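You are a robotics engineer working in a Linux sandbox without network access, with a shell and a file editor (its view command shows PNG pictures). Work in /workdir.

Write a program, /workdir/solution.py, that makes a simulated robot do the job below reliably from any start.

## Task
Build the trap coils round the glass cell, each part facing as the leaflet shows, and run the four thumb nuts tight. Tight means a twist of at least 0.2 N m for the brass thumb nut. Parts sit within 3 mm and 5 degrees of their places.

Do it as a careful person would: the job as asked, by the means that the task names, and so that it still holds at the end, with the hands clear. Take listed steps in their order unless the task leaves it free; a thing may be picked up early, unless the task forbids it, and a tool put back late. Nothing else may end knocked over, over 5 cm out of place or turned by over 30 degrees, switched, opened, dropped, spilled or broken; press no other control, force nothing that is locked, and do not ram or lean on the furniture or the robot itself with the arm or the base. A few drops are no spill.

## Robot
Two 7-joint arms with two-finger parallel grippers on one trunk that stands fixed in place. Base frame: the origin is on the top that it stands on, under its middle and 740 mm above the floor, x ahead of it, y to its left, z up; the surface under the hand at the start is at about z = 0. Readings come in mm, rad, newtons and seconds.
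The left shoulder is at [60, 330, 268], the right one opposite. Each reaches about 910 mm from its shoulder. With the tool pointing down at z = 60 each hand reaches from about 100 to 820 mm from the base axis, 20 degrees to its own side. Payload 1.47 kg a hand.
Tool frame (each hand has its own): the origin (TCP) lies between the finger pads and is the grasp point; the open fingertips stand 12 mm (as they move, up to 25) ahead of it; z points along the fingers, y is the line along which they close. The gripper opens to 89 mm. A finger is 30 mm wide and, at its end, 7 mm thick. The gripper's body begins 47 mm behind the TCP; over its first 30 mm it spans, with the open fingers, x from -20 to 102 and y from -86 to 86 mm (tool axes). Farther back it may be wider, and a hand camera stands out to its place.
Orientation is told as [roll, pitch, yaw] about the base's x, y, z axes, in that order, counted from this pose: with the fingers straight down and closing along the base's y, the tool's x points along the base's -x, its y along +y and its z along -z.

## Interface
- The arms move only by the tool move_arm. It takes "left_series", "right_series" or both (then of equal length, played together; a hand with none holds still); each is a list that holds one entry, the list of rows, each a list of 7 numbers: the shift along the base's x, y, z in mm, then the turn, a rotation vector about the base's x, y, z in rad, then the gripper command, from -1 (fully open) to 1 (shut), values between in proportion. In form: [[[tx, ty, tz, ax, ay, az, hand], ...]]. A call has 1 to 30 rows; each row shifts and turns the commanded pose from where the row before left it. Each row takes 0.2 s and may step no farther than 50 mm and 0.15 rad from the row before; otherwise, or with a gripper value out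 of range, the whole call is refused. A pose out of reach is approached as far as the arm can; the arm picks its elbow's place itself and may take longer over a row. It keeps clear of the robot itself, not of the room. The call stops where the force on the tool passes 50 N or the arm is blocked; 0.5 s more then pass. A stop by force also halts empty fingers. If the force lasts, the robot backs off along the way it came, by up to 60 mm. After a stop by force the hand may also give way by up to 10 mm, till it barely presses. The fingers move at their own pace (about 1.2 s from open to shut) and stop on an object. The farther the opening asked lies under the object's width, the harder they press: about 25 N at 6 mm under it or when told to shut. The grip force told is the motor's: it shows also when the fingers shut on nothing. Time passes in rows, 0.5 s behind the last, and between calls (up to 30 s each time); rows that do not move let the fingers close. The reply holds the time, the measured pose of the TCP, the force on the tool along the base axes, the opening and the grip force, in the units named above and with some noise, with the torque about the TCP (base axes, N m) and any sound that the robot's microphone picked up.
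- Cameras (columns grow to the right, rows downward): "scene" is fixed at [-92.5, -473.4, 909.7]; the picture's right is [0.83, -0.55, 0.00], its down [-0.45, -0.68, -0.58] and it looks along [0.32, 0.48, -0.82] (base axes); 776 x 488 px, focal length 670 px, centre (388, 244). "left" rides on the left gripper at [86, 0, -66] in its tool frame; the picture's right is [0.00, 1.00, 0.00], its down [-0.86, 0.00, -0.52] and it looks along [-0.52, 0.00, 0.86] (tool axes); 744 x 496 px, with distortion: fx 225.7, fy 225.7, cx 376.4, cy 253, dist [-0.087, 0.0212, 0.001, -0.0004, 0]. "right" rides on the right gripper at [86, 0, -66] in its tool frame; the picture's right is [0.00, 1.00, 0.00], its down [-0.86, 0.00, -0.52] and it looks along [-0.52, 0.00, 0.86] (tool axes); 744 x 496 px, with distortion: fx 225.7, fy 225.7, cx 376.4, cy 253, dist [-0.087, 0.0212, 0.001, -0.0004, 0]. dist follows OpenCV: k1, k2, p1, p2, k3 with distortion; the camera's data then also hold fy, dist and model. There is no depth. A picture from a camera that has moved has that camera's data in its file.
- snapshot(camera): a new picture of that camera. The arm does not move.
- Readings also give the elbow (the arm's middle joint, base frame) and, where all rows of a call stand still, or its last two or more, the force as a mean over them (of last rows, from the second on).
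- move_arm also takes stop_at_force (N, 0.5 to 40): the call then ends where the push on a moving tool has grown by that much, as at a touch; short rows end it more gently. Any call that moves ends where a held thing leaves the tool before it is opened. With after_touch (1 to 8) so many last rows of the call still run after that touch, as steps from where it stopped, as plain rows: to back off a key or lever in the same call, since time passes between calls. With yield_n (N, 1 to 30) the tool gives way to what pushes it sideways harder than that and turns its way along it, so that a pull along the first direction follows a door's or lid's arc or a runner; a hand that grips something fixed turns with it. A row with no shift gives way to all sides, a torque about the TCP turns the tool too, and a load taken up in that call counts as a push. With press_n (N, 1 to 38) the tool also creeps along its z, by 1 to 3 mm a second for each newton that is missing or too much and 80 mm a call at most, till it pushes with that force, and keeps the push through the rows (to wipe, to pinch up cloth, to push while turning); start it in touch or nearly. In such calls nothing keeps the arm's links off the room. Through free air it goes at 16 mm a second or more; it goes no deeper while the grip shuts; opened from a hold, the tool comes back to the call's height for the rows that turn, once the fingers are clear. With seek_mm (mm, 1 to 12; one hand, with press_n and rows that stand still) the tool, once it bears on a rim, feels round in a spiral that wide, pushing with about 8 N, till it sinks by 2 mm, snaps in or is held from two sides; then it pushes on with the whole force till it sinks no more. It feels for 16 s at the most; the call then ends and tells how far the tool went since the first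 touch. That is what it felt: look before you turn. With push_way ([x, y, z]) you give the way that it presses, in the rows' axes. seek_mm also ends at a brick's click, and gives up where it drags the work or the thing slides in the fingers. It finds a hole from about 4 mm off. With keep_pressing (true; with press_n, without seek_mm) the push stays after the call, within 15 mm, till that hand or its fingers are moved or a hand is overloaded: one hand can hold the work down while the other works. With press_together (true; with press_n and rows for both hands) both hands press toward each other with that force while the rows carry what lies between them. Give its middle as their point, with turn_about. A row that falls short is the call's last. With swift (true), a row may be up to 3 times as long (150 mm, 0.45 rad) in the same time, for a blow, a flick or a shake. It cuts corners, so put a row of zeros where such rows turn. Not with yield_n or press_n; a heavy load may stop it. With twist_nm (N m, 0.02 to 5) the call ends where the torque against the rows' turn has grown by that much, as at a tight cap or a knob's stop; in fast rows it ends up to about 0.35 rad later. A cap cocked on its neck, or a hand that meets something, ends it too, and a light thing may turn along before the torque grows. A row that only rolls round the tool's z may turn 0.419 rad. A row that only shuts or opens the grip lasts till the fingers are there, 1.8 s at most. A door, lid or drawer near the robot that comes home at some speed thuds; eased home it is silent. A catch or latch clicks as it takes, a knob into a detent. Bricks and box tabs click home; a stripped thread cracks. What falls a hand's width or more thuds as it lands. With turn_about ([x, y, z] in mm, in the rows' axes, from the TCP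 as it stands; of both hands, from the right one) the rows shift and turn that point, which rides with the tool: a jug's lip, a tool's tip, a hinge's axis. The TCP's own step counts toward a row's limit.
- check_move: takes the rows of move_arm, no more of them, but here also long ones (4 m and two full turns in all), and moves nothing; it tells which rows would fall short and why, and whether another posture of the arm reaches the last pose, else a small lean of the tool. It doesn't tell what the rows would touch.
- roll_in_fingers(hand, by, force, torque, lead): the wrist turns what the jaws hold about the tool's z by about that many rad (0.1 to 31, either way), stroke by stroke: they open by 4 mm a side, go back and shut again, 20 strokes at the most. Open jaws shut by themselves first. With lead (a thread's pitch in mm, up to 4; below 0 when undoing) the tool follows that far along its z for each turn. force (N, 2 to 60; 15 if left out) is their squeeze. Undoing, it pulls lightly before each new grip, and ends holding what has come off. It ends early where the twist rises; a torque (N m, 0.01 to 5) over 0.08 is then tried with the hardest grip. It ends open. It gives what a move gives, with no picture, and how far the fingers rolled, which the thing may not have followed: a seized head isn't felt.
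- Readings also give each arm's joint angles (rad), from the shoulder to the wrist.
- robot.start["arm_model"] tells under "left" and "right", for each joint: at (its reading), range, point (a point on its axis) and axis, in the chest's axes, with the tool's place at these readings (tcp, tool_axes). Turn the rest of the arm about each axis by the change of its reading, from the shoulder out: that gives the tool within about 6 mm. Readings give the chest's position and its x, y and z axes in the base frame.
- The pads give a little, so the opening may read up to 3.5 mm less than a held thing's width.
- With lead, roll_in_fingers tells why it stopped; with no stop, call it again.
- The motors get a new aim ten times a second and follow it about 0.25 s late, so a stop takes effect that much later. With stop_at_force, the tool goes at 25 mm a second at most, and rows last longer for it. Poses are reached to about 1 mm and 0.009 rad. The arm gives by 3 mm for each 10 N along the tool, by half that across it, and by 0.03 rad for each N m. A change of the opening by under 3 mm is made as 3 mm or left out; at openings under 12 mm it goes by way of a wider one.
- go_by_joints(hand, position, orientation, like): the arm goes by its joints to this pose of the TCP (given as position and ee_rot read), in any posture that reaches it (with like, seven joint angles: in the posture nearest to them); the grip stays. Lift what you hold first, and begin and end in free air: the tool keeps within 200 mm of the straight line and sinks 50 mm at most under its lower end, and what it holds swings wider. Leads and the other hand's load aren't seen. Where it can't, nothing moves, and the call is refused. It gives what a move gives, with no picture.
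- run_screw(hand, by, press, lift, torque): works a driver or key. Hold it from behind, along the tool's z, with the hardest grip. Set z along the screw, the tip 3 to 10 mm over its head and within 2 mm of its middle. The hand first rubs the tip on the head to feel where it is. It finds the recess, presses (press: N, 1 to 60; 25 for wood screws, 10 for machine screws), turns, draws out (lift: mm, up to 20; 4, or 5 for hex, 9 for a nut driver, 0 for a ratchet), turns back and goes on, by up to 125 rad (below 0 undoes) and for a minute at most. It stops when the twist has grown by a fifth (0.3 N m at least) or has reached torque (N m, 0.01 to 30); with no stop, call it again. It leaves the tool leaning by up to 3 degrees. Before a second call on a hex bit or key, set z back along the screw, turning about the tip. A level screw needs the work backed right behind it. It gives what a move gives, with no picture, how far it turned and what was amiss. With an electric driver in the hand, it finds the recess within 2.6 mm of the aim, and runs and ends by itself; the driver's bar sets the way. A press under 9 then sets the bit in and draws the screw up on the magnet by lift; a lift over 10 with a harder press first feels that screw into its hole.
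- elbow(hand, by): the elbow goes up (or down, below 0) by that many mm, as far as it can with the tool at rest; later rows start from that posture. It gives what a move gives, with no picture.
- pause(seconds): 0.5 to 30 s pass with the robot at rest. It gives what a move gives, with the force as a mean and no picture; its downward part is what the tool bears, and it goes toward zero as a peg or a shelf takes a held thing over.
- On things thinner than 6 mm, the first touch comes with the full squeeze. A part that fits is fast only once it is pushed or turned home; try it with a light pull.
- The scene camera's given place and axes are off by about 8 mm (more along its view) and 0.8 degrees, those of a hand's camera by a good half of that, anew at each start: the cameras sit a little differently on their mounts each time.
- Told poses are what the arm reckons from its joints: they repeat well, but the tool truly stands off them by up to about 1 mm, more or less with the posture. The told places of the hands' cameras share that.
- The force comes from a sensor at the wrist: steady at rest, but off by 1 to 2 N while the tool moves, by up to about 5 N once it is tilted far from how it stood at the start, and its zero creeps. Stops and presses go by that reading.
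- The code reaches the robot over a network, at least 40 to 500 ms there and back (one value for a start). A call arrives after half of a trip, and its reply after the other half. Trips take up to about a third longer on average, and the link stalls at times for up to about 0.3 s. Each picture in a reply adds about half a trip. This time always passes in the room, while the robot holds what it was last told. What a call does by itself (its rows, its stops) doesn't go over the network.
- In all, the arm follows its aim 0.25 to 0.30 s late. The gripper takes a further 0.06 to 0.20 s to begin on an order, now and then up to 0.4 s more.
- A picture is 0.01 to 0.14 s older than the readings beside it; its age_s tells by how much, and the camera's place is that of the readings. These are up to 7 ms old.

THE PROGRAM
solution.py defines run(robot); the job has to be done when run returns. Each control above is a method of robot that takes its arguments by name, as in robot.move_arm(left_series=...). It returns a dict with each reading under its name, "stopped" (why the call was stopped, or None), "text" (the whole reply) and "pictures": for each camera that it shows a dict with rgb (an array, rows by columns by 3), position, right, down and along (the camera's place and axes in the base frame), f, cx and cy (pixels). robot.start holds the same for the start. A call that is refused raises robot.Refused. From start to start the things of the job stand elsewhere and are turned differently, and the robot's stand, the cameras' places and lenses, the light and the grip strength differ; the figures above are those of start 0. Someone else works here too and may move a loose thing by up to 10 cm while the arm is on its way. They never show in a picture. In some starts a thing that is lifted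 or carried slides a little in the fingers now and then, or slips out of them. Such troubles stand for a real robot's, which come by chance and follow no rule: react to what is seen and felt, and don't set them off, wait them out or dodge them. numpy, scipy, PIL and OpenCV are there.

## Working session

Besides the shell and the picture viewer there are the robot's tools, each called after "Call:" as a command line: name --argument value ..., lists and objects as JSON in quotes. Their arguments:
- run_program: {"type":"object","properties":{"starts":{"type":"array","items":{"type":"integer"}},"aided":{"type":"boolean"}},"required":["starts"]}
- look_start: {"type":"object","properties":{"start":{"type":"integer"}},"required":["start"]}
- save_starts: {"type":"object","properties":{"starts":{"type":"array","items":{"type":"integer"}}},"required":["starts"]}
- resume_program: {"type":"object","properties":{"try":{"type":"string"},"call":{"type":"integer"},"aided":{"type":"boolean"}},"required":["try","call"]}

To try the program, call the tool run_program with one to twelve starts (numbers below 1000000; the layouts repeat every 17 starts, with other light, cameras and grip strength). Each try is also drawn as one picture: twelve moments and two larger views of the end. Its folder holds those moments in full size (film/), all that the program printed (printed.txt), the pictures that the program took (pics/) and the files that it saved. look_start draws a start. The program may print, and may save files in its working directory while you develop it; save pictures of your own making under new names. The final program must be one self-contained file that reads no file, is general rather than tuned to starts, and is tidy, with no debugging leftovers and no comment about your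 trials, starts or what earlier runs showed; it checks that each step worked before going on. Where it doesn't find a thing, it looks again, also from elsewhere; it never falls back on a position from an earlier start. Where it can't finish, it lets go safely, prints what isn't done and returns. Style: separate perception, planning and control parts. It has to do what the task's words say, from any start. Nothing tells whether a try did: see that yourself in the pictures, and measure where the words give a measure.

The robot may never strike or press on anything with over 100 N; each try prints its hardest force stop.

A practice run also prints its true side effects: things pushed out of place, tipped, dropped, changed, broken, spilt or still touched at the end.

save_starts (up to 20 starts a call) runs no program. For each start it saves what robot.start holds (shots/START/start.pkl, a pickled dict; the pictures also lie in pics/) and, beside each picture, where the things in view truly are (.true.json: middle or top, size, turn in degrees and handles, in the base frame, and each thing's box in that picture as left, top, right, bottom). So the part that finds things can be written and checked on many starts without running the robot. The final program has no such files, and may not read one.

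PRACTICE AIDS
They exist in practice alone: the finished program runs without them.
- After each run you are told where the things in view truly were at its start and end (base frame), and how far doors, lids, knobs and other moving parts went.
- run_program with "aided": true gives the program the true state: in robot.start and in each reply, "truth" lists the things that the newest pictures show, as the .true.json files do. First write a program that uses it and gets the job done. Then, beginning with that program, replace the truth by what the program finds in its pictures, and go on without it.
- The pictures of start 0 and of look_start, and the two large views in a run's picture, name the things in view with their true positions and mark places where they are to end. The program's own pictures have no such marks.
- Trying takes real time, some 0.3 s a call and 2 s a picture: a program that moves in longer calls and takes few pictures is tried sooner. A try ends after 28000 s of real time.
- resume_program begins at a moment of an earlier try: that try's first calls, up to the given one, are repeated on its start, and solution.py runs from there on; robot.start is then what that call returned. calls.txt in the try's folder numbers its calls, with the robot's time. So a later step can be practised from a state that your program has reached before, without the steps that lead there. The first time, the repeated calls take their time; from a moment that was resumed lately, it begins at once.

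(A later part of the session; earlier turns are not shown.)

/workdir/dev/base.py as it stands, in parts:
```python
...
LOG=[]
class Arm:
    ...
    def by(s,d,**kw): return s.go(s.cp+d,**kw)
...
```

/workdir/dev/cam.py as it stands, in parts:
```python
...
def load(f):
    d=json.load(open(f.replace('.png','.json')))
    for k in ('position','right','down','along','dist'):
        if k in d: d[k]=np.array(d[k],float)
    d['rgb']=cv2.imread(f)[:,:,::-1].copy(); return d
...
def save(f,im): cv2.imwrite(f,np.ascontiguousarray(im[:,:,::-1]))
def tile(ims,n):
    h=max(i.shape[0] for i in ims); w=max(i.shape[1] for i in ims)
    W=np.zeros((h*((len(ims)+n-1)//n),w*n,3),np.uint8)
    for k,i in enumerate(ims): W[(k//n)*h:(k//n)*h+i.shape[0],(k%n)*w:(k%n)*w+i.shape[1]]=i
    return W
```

Call:
run_program --starts '[16,13,0,9]' --aided true

```text
start 16: the program ran to its end; ended at 117 s after 94 calls; force stops 0; side effects: none; picture: runs/011_start16/film.png
truly, at the start (base frame, mm): coil stand middle [252.0, 36.0, 57.0], turned -94.0 degrees; copper cooling plate middle [285.0, 263.0, 4.0], turned -174.0 degrees; red coil middle [171.0, -129.0, 10.0], turned -89.0 degrees; glass vacuum cell middle [387.0, 42.0, 22.0], turned 178.0 degrees; blue coil middle [317.0, -147.0, 10.0], turned 93.0 degrees; copper cooling plate middle [428.0, 340.0, 4.0], turned -79.0 degrees; black spacer middle [438.0, -332.0, 29.0], turned -35.0 degrees; black spacer middle [-10.0, -237.0, 29.0], turned -29.0 degrees; black spacer middle [274.0, -232.0, 29.0], turned -33.0 degrees; black spacer middle [66.0, -143.0, 29.0], turned -87.0 degrees; brass thumb nut middle [120.0, 59.0, 8.0], turned 152.0 degrees; brass thumb nut middle [5.0, -189.0, 8.0], turned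 110.0 degrees; brass thumb nut middle [358.0, -329.0, 8.0], turned -138.0 degrees; brass thumb nut middle [278.0, -388.0, 16.0], turned 69.0 degrees; coil leaflet middle [519.0, 40.0, 133.0], turned -90.0 degrees; peg board middle [236.0, -338.0, 12.0], turned -90.0 degrees
truly, at the end (base frame, mm): coil stand middle [252.0, 36.0, 57.0], turned -94.0 degrees; copper cooling plate middle [285.0, 263.0, 4.0], turned -174.0 degrees; red coil middle [171.0, -129.0, 10.0], turned -89.0 degrees; glass vacuum cell middle [387.0, 42.0, 22.0], turned 178.0 degrees; blue coil middle [317.0, -147.0, 10.0], turned 93.0 degrees; copper cooling plate middle [428.0, 340.0, 4.0], turned -79.0 degrees; black spacer middle [438.0, -332.0, 29.0], turned -35.0 degrees; black spacer middle [-10.0, -237.0, 29.0], turned -29.0 degrees; black spacer middle [274.0, -232.0, 29.0], turned -33.0 degrees; black spacer middle [66.0, -143.0, 29.0], turned -87.0 degrees; brass thumb nut middle [120.0, 59.0, 8.0], turned 152.0 degrees; brass thumb nut middle [5.0, -189.0, 8.0], turned 110.0 degrees; brass thumb nut middle [358.0, -329.0, 8.0], turned -138.0 degrees; brass thumb nut middle [278.0, -388.0, 16.0], turned 69.0 degrees; peg board middle [236.0, -338.0, 12.0], turned -90.0 degrees; splitter cube middle [139.0, -882.0, 45.0], turned -90.0 degrees

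start 13: the program ran to its end; ended at 137 s after 69 calls; force stops 0; side effects: none; picture: runs/011_start13/film.png
truly, at the start (base frame, mm): coil stand middle [413.0, 90.0, 57.0], turned 166.0 degrees; copper cooling plate middle [219.0, 198.0, 4.0], turned -20.0 degrees; red coil middle [275.0, -89.0, 10.0], turned -90.0 degrees; glass vacuum cell middle [393.0, 408.0, 22.0], turned 44.0 degrees; blue coil middle [419.0, -108.0, 10.0], turned -19.0 degrees; copper cooling plate middle [370.0, 279.0, 4.0], turned 173.0 degrees; black spacer middle [204.0, -252.0, 29.0], turned 29.0 degrees; black spacer middle [252.0, -313.0, 37.0], turned 24.0 degrees; black spacer middle [487.0, -293.0, 7.0], turned 85.0 degrees; black spacer middle [331.0, -239.0, 37.0], turned -27.0 degrees; brass thumb nut middle [187.0, 51.0, 8.0], turned 113.0 degrees; brass thumb nut middle [321.0, -277.0, 16.0], turned 99.0 degrees; brass thumb nut middle [270.0, -243.0, 16.0], turned -137.0 degrees; peg board middle [352.0, -281.0, 12.0], turned -89.0 degrees; coil leaflet middle [619.0, 90.0, 133.0], turned -90.0 degrees
truly, at the end (base frame, mm): coil stand middle [413.0, 90.0, 57.0], turned 166.0 degrees; copper cooling plate middle [219.0, 198.0, 4.0], turned -20.0 degrees; red coil middle [275.0, -89.0, 10.0], turned -90.0 degrees; glass vacuum cell middle [393.0, 408.0, 22.0], turned 44.0 degrees; blue coil middle [419.0, -108.0, 10.0], turned -19.0 degrees; copper cooling plate middle [370.0, 279.0, 4.0], turned 173.0 degrees; black spacer middle [204.0, -252.0, 29.0], turned 29.0 degrees; black spacer middle [252.0, -313.0, 37.0], turned 24.0 degrees; black spacer middle [487.0, -293.0, 7.0], turned 85.0 degrees; black spacer middle [331.0, -239.0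, 37.0], turned -27.0 degrees; brass thumb nut middle [187.0, 51.0, 8.0], turned 113.0 degrees; brass thumb nut middle [87.0, -9.0, 8.0], turned -117.0 degrees; brass thumb nut middle [321.0, -277.0, 16.0], turned 99.0 degrees; brass thumb nut middle [270.0, -243.0, 16.0], turned -137.0 degrees; splitter cube middle [239.0, -832.0, 45.0], turned -90.0 degrees; mirror mount middle [171.0, -832.0, 49.0], turned -90.0 degrees

start 0: the program ran to its end; ended at 129 s after 69 calls; force stops 0; side effects: none; picture: runs/011_start0/film.png
truly, at the start (base frame, mm): coil stand middle [380.0, 109.0, 57.0], turned -9.0 degrees; copper cooling plate middle [80.0, 182.0, 4.0], turned 101.0 degrees; red coil middle [269.0, -69.0, 10.0], turned -95.0 degrees; glass vacuum cell middle [218.0, 98.0, 22.0], turned 24.0 degrees; blue coil middle [401.0, -70.0, 10.0], turned 3.0 degrees; copper cooling plate middle [363.0, 339.0, 4.0], turned 67.0 degrees; black spacer middle [103.0, -45.0, 29.0], turned 155.0 degrees; black spacer middle [397.0, -159.0, 29.0], turned -152.0 degrees; black spacer middle [400.0, -335.0, 7.0], turned 179.0 degrees; black spacer middle [305.0, -331.0, 29.0], turned -25.0 degrees; brass thumb nut middle [134.0, -88.0, 8.0], turned 5.0 degrees; brass thumb nut middle [290.0, -164.0, 8.0], turned 22.0 degrees; brass thumb nut middle [235.0, -305.0, 11.0], turned -122.0 degrees; brass thumb nut middle [374.0, -233.0, 16.0], turned -155.0 degrees; coil leaflet middle [605.0, 113.0, 133.0], turned -88.0 degrees; peg board middle [340.0, -245.0, 12.0], turned -90.0 degrees
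truly, at the end (base frame, mm): coil stand middle [380.0, 109.0, 57.0], turned -9.0 degrees; copper cooling plate middle [80.0, 182.0, 4.0], turned 101.0 degrees; red coil middle [269.0, -69.0, 10.0], turned -95.0 degrees; glass vacuum cell middle [218.0, 98.0, 22.0], turned 24.0 degrees; blue coil middle [401.0, -70.0, 10.0], turned 3.0 degrees; copper cooling plate middle [363.0, 339.0, 4.0], turned 67.0 degrees; black spacer middle [103.0, -45.0, 29.0], turned 155.0 degrees; black spacer middle [397.0, -159.0, 29.0], turned -152.0 degrees; black spacer middle [400.0, -335.0, 7.0], turned 179.0 degrees; black spacer middle [305.0, -331.0, 29.0], turned -25.0 degrees; brass thumb nut middle [134.0, -88.0, 8.0], turned 5.0 degrees; brass thumb nut middle [290.0, -164.0, 8.0], turned 22.0 degrees; brass thumb nut middle [235.0, -305.0, 11.0], turned -122.0 degrees; brass thumb nut middle [374.0, -233.0, 16.0], turned -155.0 degrees; splitter cube middle [239.0, -832.0, 45.0], turned -90.0 degrees; mirror mount middle [171.0, -832.0, 49.0], turned -90.0 degrees

start 9: the program ran to its end; ended at 105 s after 69 calls; force stops 0; side effects: none; picture: runs/011_start9/film.png
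truly, at the start (base frame, mm): coil stand middle [389.0, 89.0, 57.0], turned -58.0 degrees; copper cooling plate middle [155.0, 227.0, 4.0], turned 7.0 degrees; red coil middle [134.0, 5.0, 10.0], turned -169.0 degrees; glass vacuum cell middle [241.0, 453.0, 22.0], turned 98.0 degrees; blue coil middle [397.0, -110.0, 10.0], turned -27.0 degrees; copper cooling plate middle [420.0, 302.0, 4.0], turned -78.0 degrees; black spacer middle [400.0, -233.0, 37.0], turned -167.0 degrees; black spacer middle [156.0, -312.0, 29.0], turned 71.0 degrees; black spacer middle [506.0, -218.0, 29.0], turned -51.0 degrees; black spacer middle [290.0, -361.0, 29.0], turned -92.0 degrees; brass thumb nut middle [91.0, -163.0, 8.0], turned -21.0 degrees; brass thumb nut middle [331.0, -332.0, 8.0], turned 168.0 degrees; brass thumb nut middle [566.0, -261.0, 8.0], turned -5.0 degrees; brass thumb nut middle [442.0, -388.0, 8.0], turned 67.0 degrees; coil leaflet middle [617.0, 116.0, 133.0], turned -90.0 degrees; peg board middle [340.0, -245.0, 12.0], turned -90.0 degrees
truly, at the end (base frame, mm): coil stand middle [389.0, 89.0, 57.0], turned -58.0 degrees; copper cooling plate middle [155.0, 227.0, 4.0], turned 7.0 degrees; red coil middle [134.0, 5.0, 10.0], turned -169.0 degrees; glass vacuum cell middle [241.0, 453.0, 22.0], turned 98.0 degrees; blue coil middle [397.0, -110.0, 10.0], turned -27.0 degrees; copper cooling plate middle [420.0, 302.0, 4.0], turned -78.0 degrees; black spacer middle [400.0, -233.0, 37.0], turned -167.0 degrees; black spacer middle [156.0, -312.0, 29.0], turned 71.0 degrees; black spacer middle [506.0, -218.0, 29.0], turned -51.0 degrees; black spacer middle [290.0, -361.0, 29.0], turned -92.0 degrees; brass thumb nut middle [91.0, -163.0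, 8.0], turned -21.0 degrees; brass thumb nut middle [331.0, -332.0, 8.0], turned 168.0 degrees; brass thumb nut middle [566.0, -261.0, 8.0], turned -5.0 degrees; brass thumb nut middle [442.0, -388.0, 8.0], turned 67.0 degrees; splitter cube middle [239.0, -832.0, 45.0], turned -90.0 degrees; mirror mount middle [171.0, -832.0, 49.0], turned -90.0 degrees
```

```bash
cd /workdir; ls runs; for r in runs/01[1-4]*; do stat -c '%y %n' $r/solution.py $r/log.pkl; done; cut -c1-420 runs/*start16/check.txt | head -12
```

```text
002_start4
003_start4
004_start15
005_start4
006_start4
007_start4
008_start4
009_start4
010_start4
011_start0
011_start13
011_start16
011_start9
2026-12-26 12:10:37.903643488 +0000 runs/011_start0/solution.py
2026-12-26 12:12:30.958118675 +0000 runs/011_start0/log.pkl
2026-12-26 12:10:38.507671000 +0000 runs/011_start13/solution.py
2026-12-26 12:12:35.334118859 +0000 runs/011_start13/log.pkl
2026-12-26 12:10:38.657220437 +0000 runs/011_start16/solution.py
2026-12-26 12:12:28.394118566 +0000 runs/011_start16/log.pkl
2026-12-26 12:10:37.451635854 +0000 runs/011_start9/solution.py
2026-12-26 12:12:18.210118137 +0000 runs/011_start9/log.pkl
[-10.0, -237.0, 29.0] right 0 1.1 {'stopped': None, 'right hand would fall short': "row 2, 3 (row 2: the arm would meet the robot's body; short by 122.0 mm and 0.576 rad; no clear posture reaches the last pose from here)", 'pictures': {}}
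[-10.0, -237.0, 29.0] right 1.57 1.2 {'stopped': None, 'right hand would fall short': "row 2, 3 (row 2: the arm would meet the robot's body; short by 112.0 mm and 0.803 rad; no clear posture reaches the last pose from here; it does with the tool turned by [0.0, -0.262, 0.0] rad about the base axes)", 'pictures': {}}
[-10.0, -237.0, 29.0] right 3.14 0.9 {'stopped': None, 'right hand would fall short': "row 2, 3 (row 2: the arm would meet the robot's body; short by 132.0 mm and 0.0 rad; no clear posture reaches the last pose from here)", 'pictures': {}}
[-10.0, -237.0, 29.0] right 4.71 1.1 {'stopped': None, 'right hand would fall short': "row 2, 3 (row 2: the arm would meet the robot's body; short by 72.0 mm and 0.175 rad; no clear posture reaches the last pose from here; it does with the tool turned by [0.0, -0.262, 0.0] rad about the base axes)", 'pictures': {}}
[-10.0, -237.0, 29.0] left 0 1.5 {'stopped': None, 'left hand would fall short': 'row 2, 3 (row 2: the arm would meet the other arm; short by 249.0 mm and 1.187 rad; no clear posture reaches the last pose from here)', 'pictures': {}}
[-10.0, -237.0, 29.0] left 1.57 1.3 {'stopped': None, 'left hand would fall short': 'row 2, 3 (row 2: the arm would meet the other arm; short by 226.0 mm and 0.559 rad; no clear posture reaches the last pose from here; it does with the tool turned by [0.0, -0.262, 0.0] rad about the base axes)', 'pictures': {}}
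[-10.0, -237.0, 29.0] left 3.14 1.3 {'stopped': None, 'left hand would fall short': 'row 2, 3 (row 2: the arm would meet the other arm; short by 203.0 mm and 0.017 rad; no clear posture reaches the last pose from here)', 'pictures': {}}
[-10.0, -237.0, 29.0] left 4.71 2.1 {'stopped': None, 'left hand would fall short': 'row 2, 3 (row 2: the arm would meet the other arm; short by 210.0 mm and 1.501 rad; no clear posture reaches the last pose from here; it does with the tool turned by [0.0, -0.262, 0.0] rad about the base axes)', 'pictures': {}}
[66.0, -143.0, 29.0] right 0 1.3 {'stopped': None, 'every row is in reach': '', 'pictures': {}}
[66.0, -143.0, 29.0] right 1.57 1.1 {'stopped': None, 'right hand would fall short': "row 3 (row 3: the arm would meet the robot's body; short by 35.0 mm and 0.0 rad; another posture of the arm reaches the last pose)", 'pictures': {}}
[66.0, -143.0, 29.0] right 3.14 1.3 {'stopped': None, 'every row is in reach': '', 'pictures': {}}
[66.0, -143.0, 29.0] right 4.71 1.2 {'stopped': None, 'every row is in reach': '', 'pictures': {}}
```

```bash
cd /workdir
tail -8 runs/011_start16/check.txt | sed "s/'stopped': None, //; s/, 'pictures': {}//" | cut -c1-300; cd dev; python3 -c "
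from cam import *
import pickle
log,tr,am=pickle.load(open('../runs/011_start16/log.pkl','rb'))
for l in log: print(l[0],l[1],l[2][l[1]+'_position'],l[2][l[1]+'_ee_rot'],l[2][l[1]+'_joint angles'])
save('/tmp/a.png',tile([log[i][3]['rgb'][:400] for i in (1,2,11,12,13,14)],2))
"
```

```text
[5.0, -189.0, 8.0] right 0 1.2 {'right hand would fall short': 'row 3 (row 3: joint 2, 4 at its end (1 is at the shoulder); short by 52.0 mm and 0.0 rad; no clear posture reaches the last pose from here; it does with the tool turned by [-0.262, 0.0, 0.0] rad about the base axes)'}
[5.0, -189.0, 8.0] right 1.57 2.0 {'right hand would fall short': "row 2, 3 (row 2: the arm would meet the robot's body; short by 34.0 mm and 0.262 rad; no clear posture reaches the last pose from here; it does with the tool turned by [-0.192, -0.192, 0.0] rad about the base axes)"}
[5.0, -189.0, 8.0] right 3.14 1.3 {'right hand would fall short': "row 2, 3 (row 2: the arm would meet the robot's body; short by 42.0 mm and 0.0 rad; no clear posture reaches the last pose from here; it does with the tool turned by [0.0, -0.262, 0.0] rad about the base axes)"}
[5.0, -189.0, 8.0] right 4.71 1.4 {'right hand would fall short': 'row 3 (row 3: joint 2, 4 at its end (1 is at the shoulder); short by 52.0 mm and 0.0 rad; another posture of the arm reaches the last pose)'}
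[5.0, -189.0, 8.0] left 0 1.9 {'left hand would fall short': 'row 2, 3 (row 2: the arm would meet the other arm; short by 222.0 mm and 1.152 rad; no clear posture reaches the last pose from here; it does with the tool turned by [-0.262, 0.0, 0.0] rad about the base axes)'}
[5.0, -189.0, 8.0] left 1.57 1.2 {'left hand would fall short': 'row 2, 3 (row 2: the arm would meet the other arm; short by 148.0 mm and 0.401 rad; no clear posture reaches the last pose from here; it does with the tool turned by [-0.192, -0.192, 0.0] rad about the base axes)'}
[5.0, -189.0, 8.0] left 3.14 1.1 {'left hand would fall short': 'row 2, 3 (row 2: the arm would meet the other arm; short by 173.0 mm and 0.017 rad; no clear posture reaches the last pose from here; it does with the tool turned by [-0.192, -0.192, 0.0] rad about the base axes)'}
[5.0, -189.0, 8.0] left 4.71 1.5 {'left hand would fall short': 'row 2, 3 (row 2: the arm would meet the other arm; short by 184.0 mm and 1.431 rad; another posture of the arm reaches the last pose)'}
survey left [399.7, 149.5, 299.6] [0.0, 0.0, 0.0] [0.454, -0.319, 0.031, 2.159, 0.01, 1.302, -2.663]
survey left [300.5, 110.3, 299.9] [-0.003, -0.002, 1.572] [0.278, -0.571, 0.361, 2.318, 0.194, 1.365, -1.023]
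survey left [279.6, 149.8, 299.8] [0.0, 0.003, 3.138] [-0.105, -0.834, 0.541, 2.402, 0.393, 1.501, 0.246]
survey left [330.1, 479.1, 300.2] [0.002, 0.002, -2.796] [-0.45, -0.588, -0.044, 2.363, -0.023, 1.365, -0.136]
survey left [330.3, 479.4, 300.0] [0.002, 0.0, -1.571] [-0.742, -0.597, 0.18, 2.363, 0.103, 1.37, 0.956]
survey left [420.1, 449.6, 300.4] [-0.003, 0.002, -0.26] [-1.012, -0.41, 0.576, 2.162, 0.227, 1.339, 2.351]
low left [285.0, 263.2, 140.3] [0.0, 0.004, -1.077] [-0.497, -1.047, 0.798, 2.89, 0.714, 1.232, 1.759]
low left [285.2, 263.2, 140.2] [0.0, -0.003, -2.67] [-0.183, -0.862, 0.501, 2.922, 0.433, 1.061, 0.407]
low left [285.1, 263.5, 140.3] [0.003, -0.002, 2.114] [0.127, -0.787, 0.171, 2.937, 0.148, 0.993, -0.86]
low left [285.2, 263.3, 139.9] [0.002, 0.003, 0.506] [0.456, -0.785, -0.183, 2.937, -0.154, 0.991, -2.225]
survey right [399.2, -149.3, 299.9] [0.002, -0.002, -0.001] [0.175, -0.335, 0.269, 2.161, 0.093, 1.306, -2.735]
survey right [300.0, -109.6, 300.4] [0.002, 0.0, -1.571] [-0.03, -0.658, 0.579, 2.306, 0.344, 1.417, -1.178]
survey right [279.5, -149.2, 299.7] [0.0, 0.002, -3.142] [-0.384, -0.983, 0.679, 2.379, 0.55, 1.616, 0.066]
survey right [328.9, -478.6, 300.6] [0.0, -0.002, 2.791] [-0.768, -0.604, 0.199, 2.361, 0.115, 1.379, -0.276]
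survey right [328.7, -478.7, 300.3] [-0.002, -0.002, 1.573] [-1.072, -0.661, 0.419, 2.358, 0.258, 1.408, 0.792]
survey right [418.3, -448.9, 300.1] [0.001, 0.002, 0.26] [-1.435, -0.599, 0.866, 2.154, 0.449, 1.422, 2.147]
low right [316.0, -146.1, 140.4] [0.003, 0.004, 1.416] [-0.613, -0.997, 1.141, 2.623, 0.923, 1.271, 1.606]
low right [316.0, -146.1, 140.9] [-0.002, -0.004, 3.016] [-0.379, -0.703, 0.977, 2.663, 0.677, 1.038, 0.204]
low right [316.0, -146.3, 140.6] [0.0, 0.0, -1.768] [-0.094, -0.529, 0.721, 2.69, 0.435, 0.913, -1.096]
low right [316.1, -146.1, 140.8] [0.001, 0.0, -0.17] [0.222, -0.44, 0.405, 2.704, 0.225, 0.859, -2.529]
```

View /tmp/a.png

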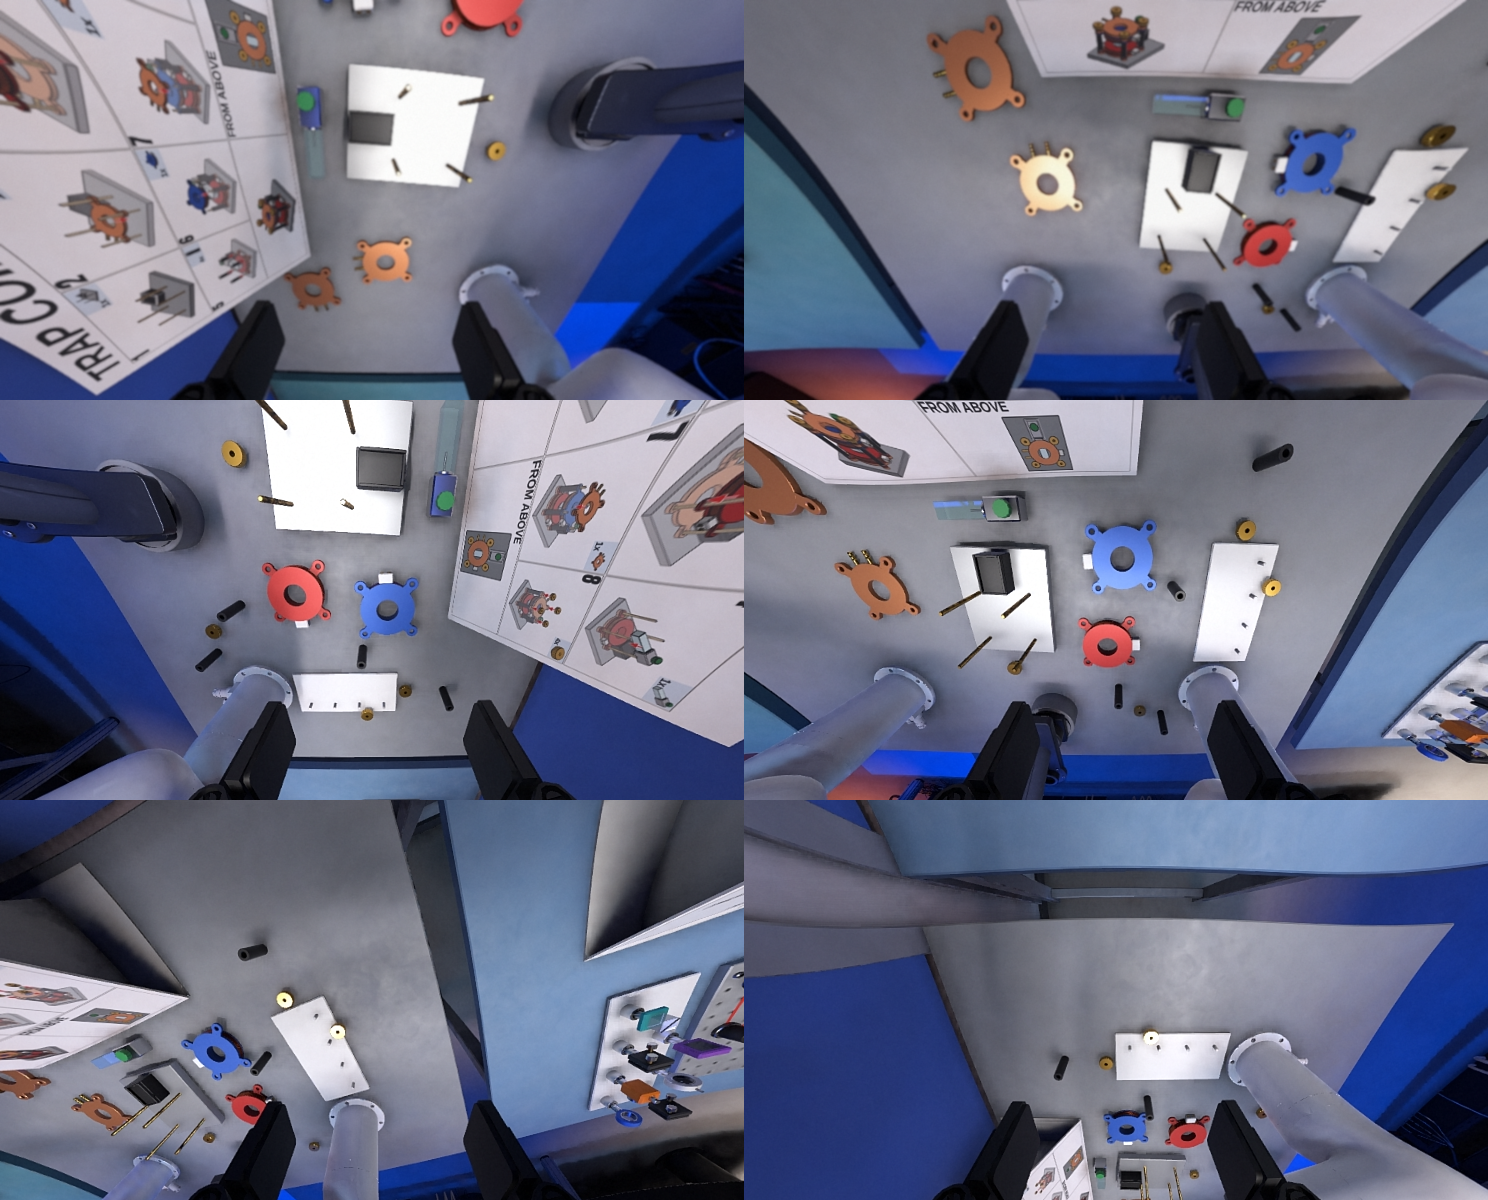

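```bash
cd /workdir && ls -la . dev runs
```

```text
.:
total 40
drwxr-xr-x  7 agent agent 4096 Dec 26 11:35 .
drwxr-xr-x 22 root  root  4096 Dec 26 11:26 ..
drwxr-xr-x  2 agent agent 4096 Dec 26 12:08 dev
drwxr-xr-x  2 agent agent 4096 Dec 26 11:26 pics
drwxr-xr-x 15 agent agent 4096 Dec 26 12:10 runs
drwxr-xr-x 19 agent agent 4096 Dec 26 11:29 shots
-rw-r--r--  1 agent agent 5212 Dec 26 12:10 solution.py
drwxr-xr-x  3 agent agent 4096 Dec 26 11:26 start0

dev:
total 36
drwxr-xr-x 2 agent agent 4096 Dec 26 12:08 .
drwxr-xr-x 7 agent agent 4096 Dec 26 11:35 ..
-rw-r--r-- 1 agent agent 3389 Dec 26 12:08 base.py
-rw-r--r-- 1 agent agent 1204 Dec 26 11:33 cam.py
-rw-r--r-- 1 agent agent 1823 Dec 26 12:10 e1.py
-rw-r--r-- 1 agent agent 3059 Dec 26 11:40 fit0.py
-rw-r--r-- 1 agent agent 2129 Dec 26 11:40 m1.py
-rw-r--r-- 1 agent agent 3056 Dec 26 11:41 m2.py
-rw-r--r-- 1 agent agent  908 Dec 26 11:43 m3.py

runs:
total 60
drwxr-xr-x 15 agent agent 4096 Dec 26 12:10 .
drwxr-xr-x  7 agent agent 4096 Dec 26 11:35 ..
drwxr-xr-x  3 agent agent 4096 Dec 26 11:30 002_start4
drwxr-xr-x  4 agent agent 4096 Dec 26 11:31 003_start4
drwxr-xr-x  4 agent agent 4096 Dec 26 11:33 004_start15
drwxr-xr-x  4 agent agent 4096 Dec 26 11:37 005_start4
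drwxr-xr-x  4 agent agent 4096 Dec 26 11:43 006_start4
drwxr-xr-x  4 agent agent 4096 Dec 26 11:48 007_start4
drwxr-xr-x  4 agent agent 4096 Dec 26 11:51 008_start4
drwxr-xr-x  4 agent agent 4096 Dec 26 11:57 009_start4
drwxr-xr-x  4 agent agent 4096 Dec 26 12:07 010_start4
drwxr-xr-x  4 agent agent 4096 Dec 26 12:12 011_start0
drwxr-xr-x  4 agent agent 4096 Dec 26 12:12 011_start13
drwxr-xr-x  4 agent agent 4096 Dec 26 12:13 011_start16
drwxr-xr-x  4 agent agent 4096 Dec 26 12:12 011_start9
```

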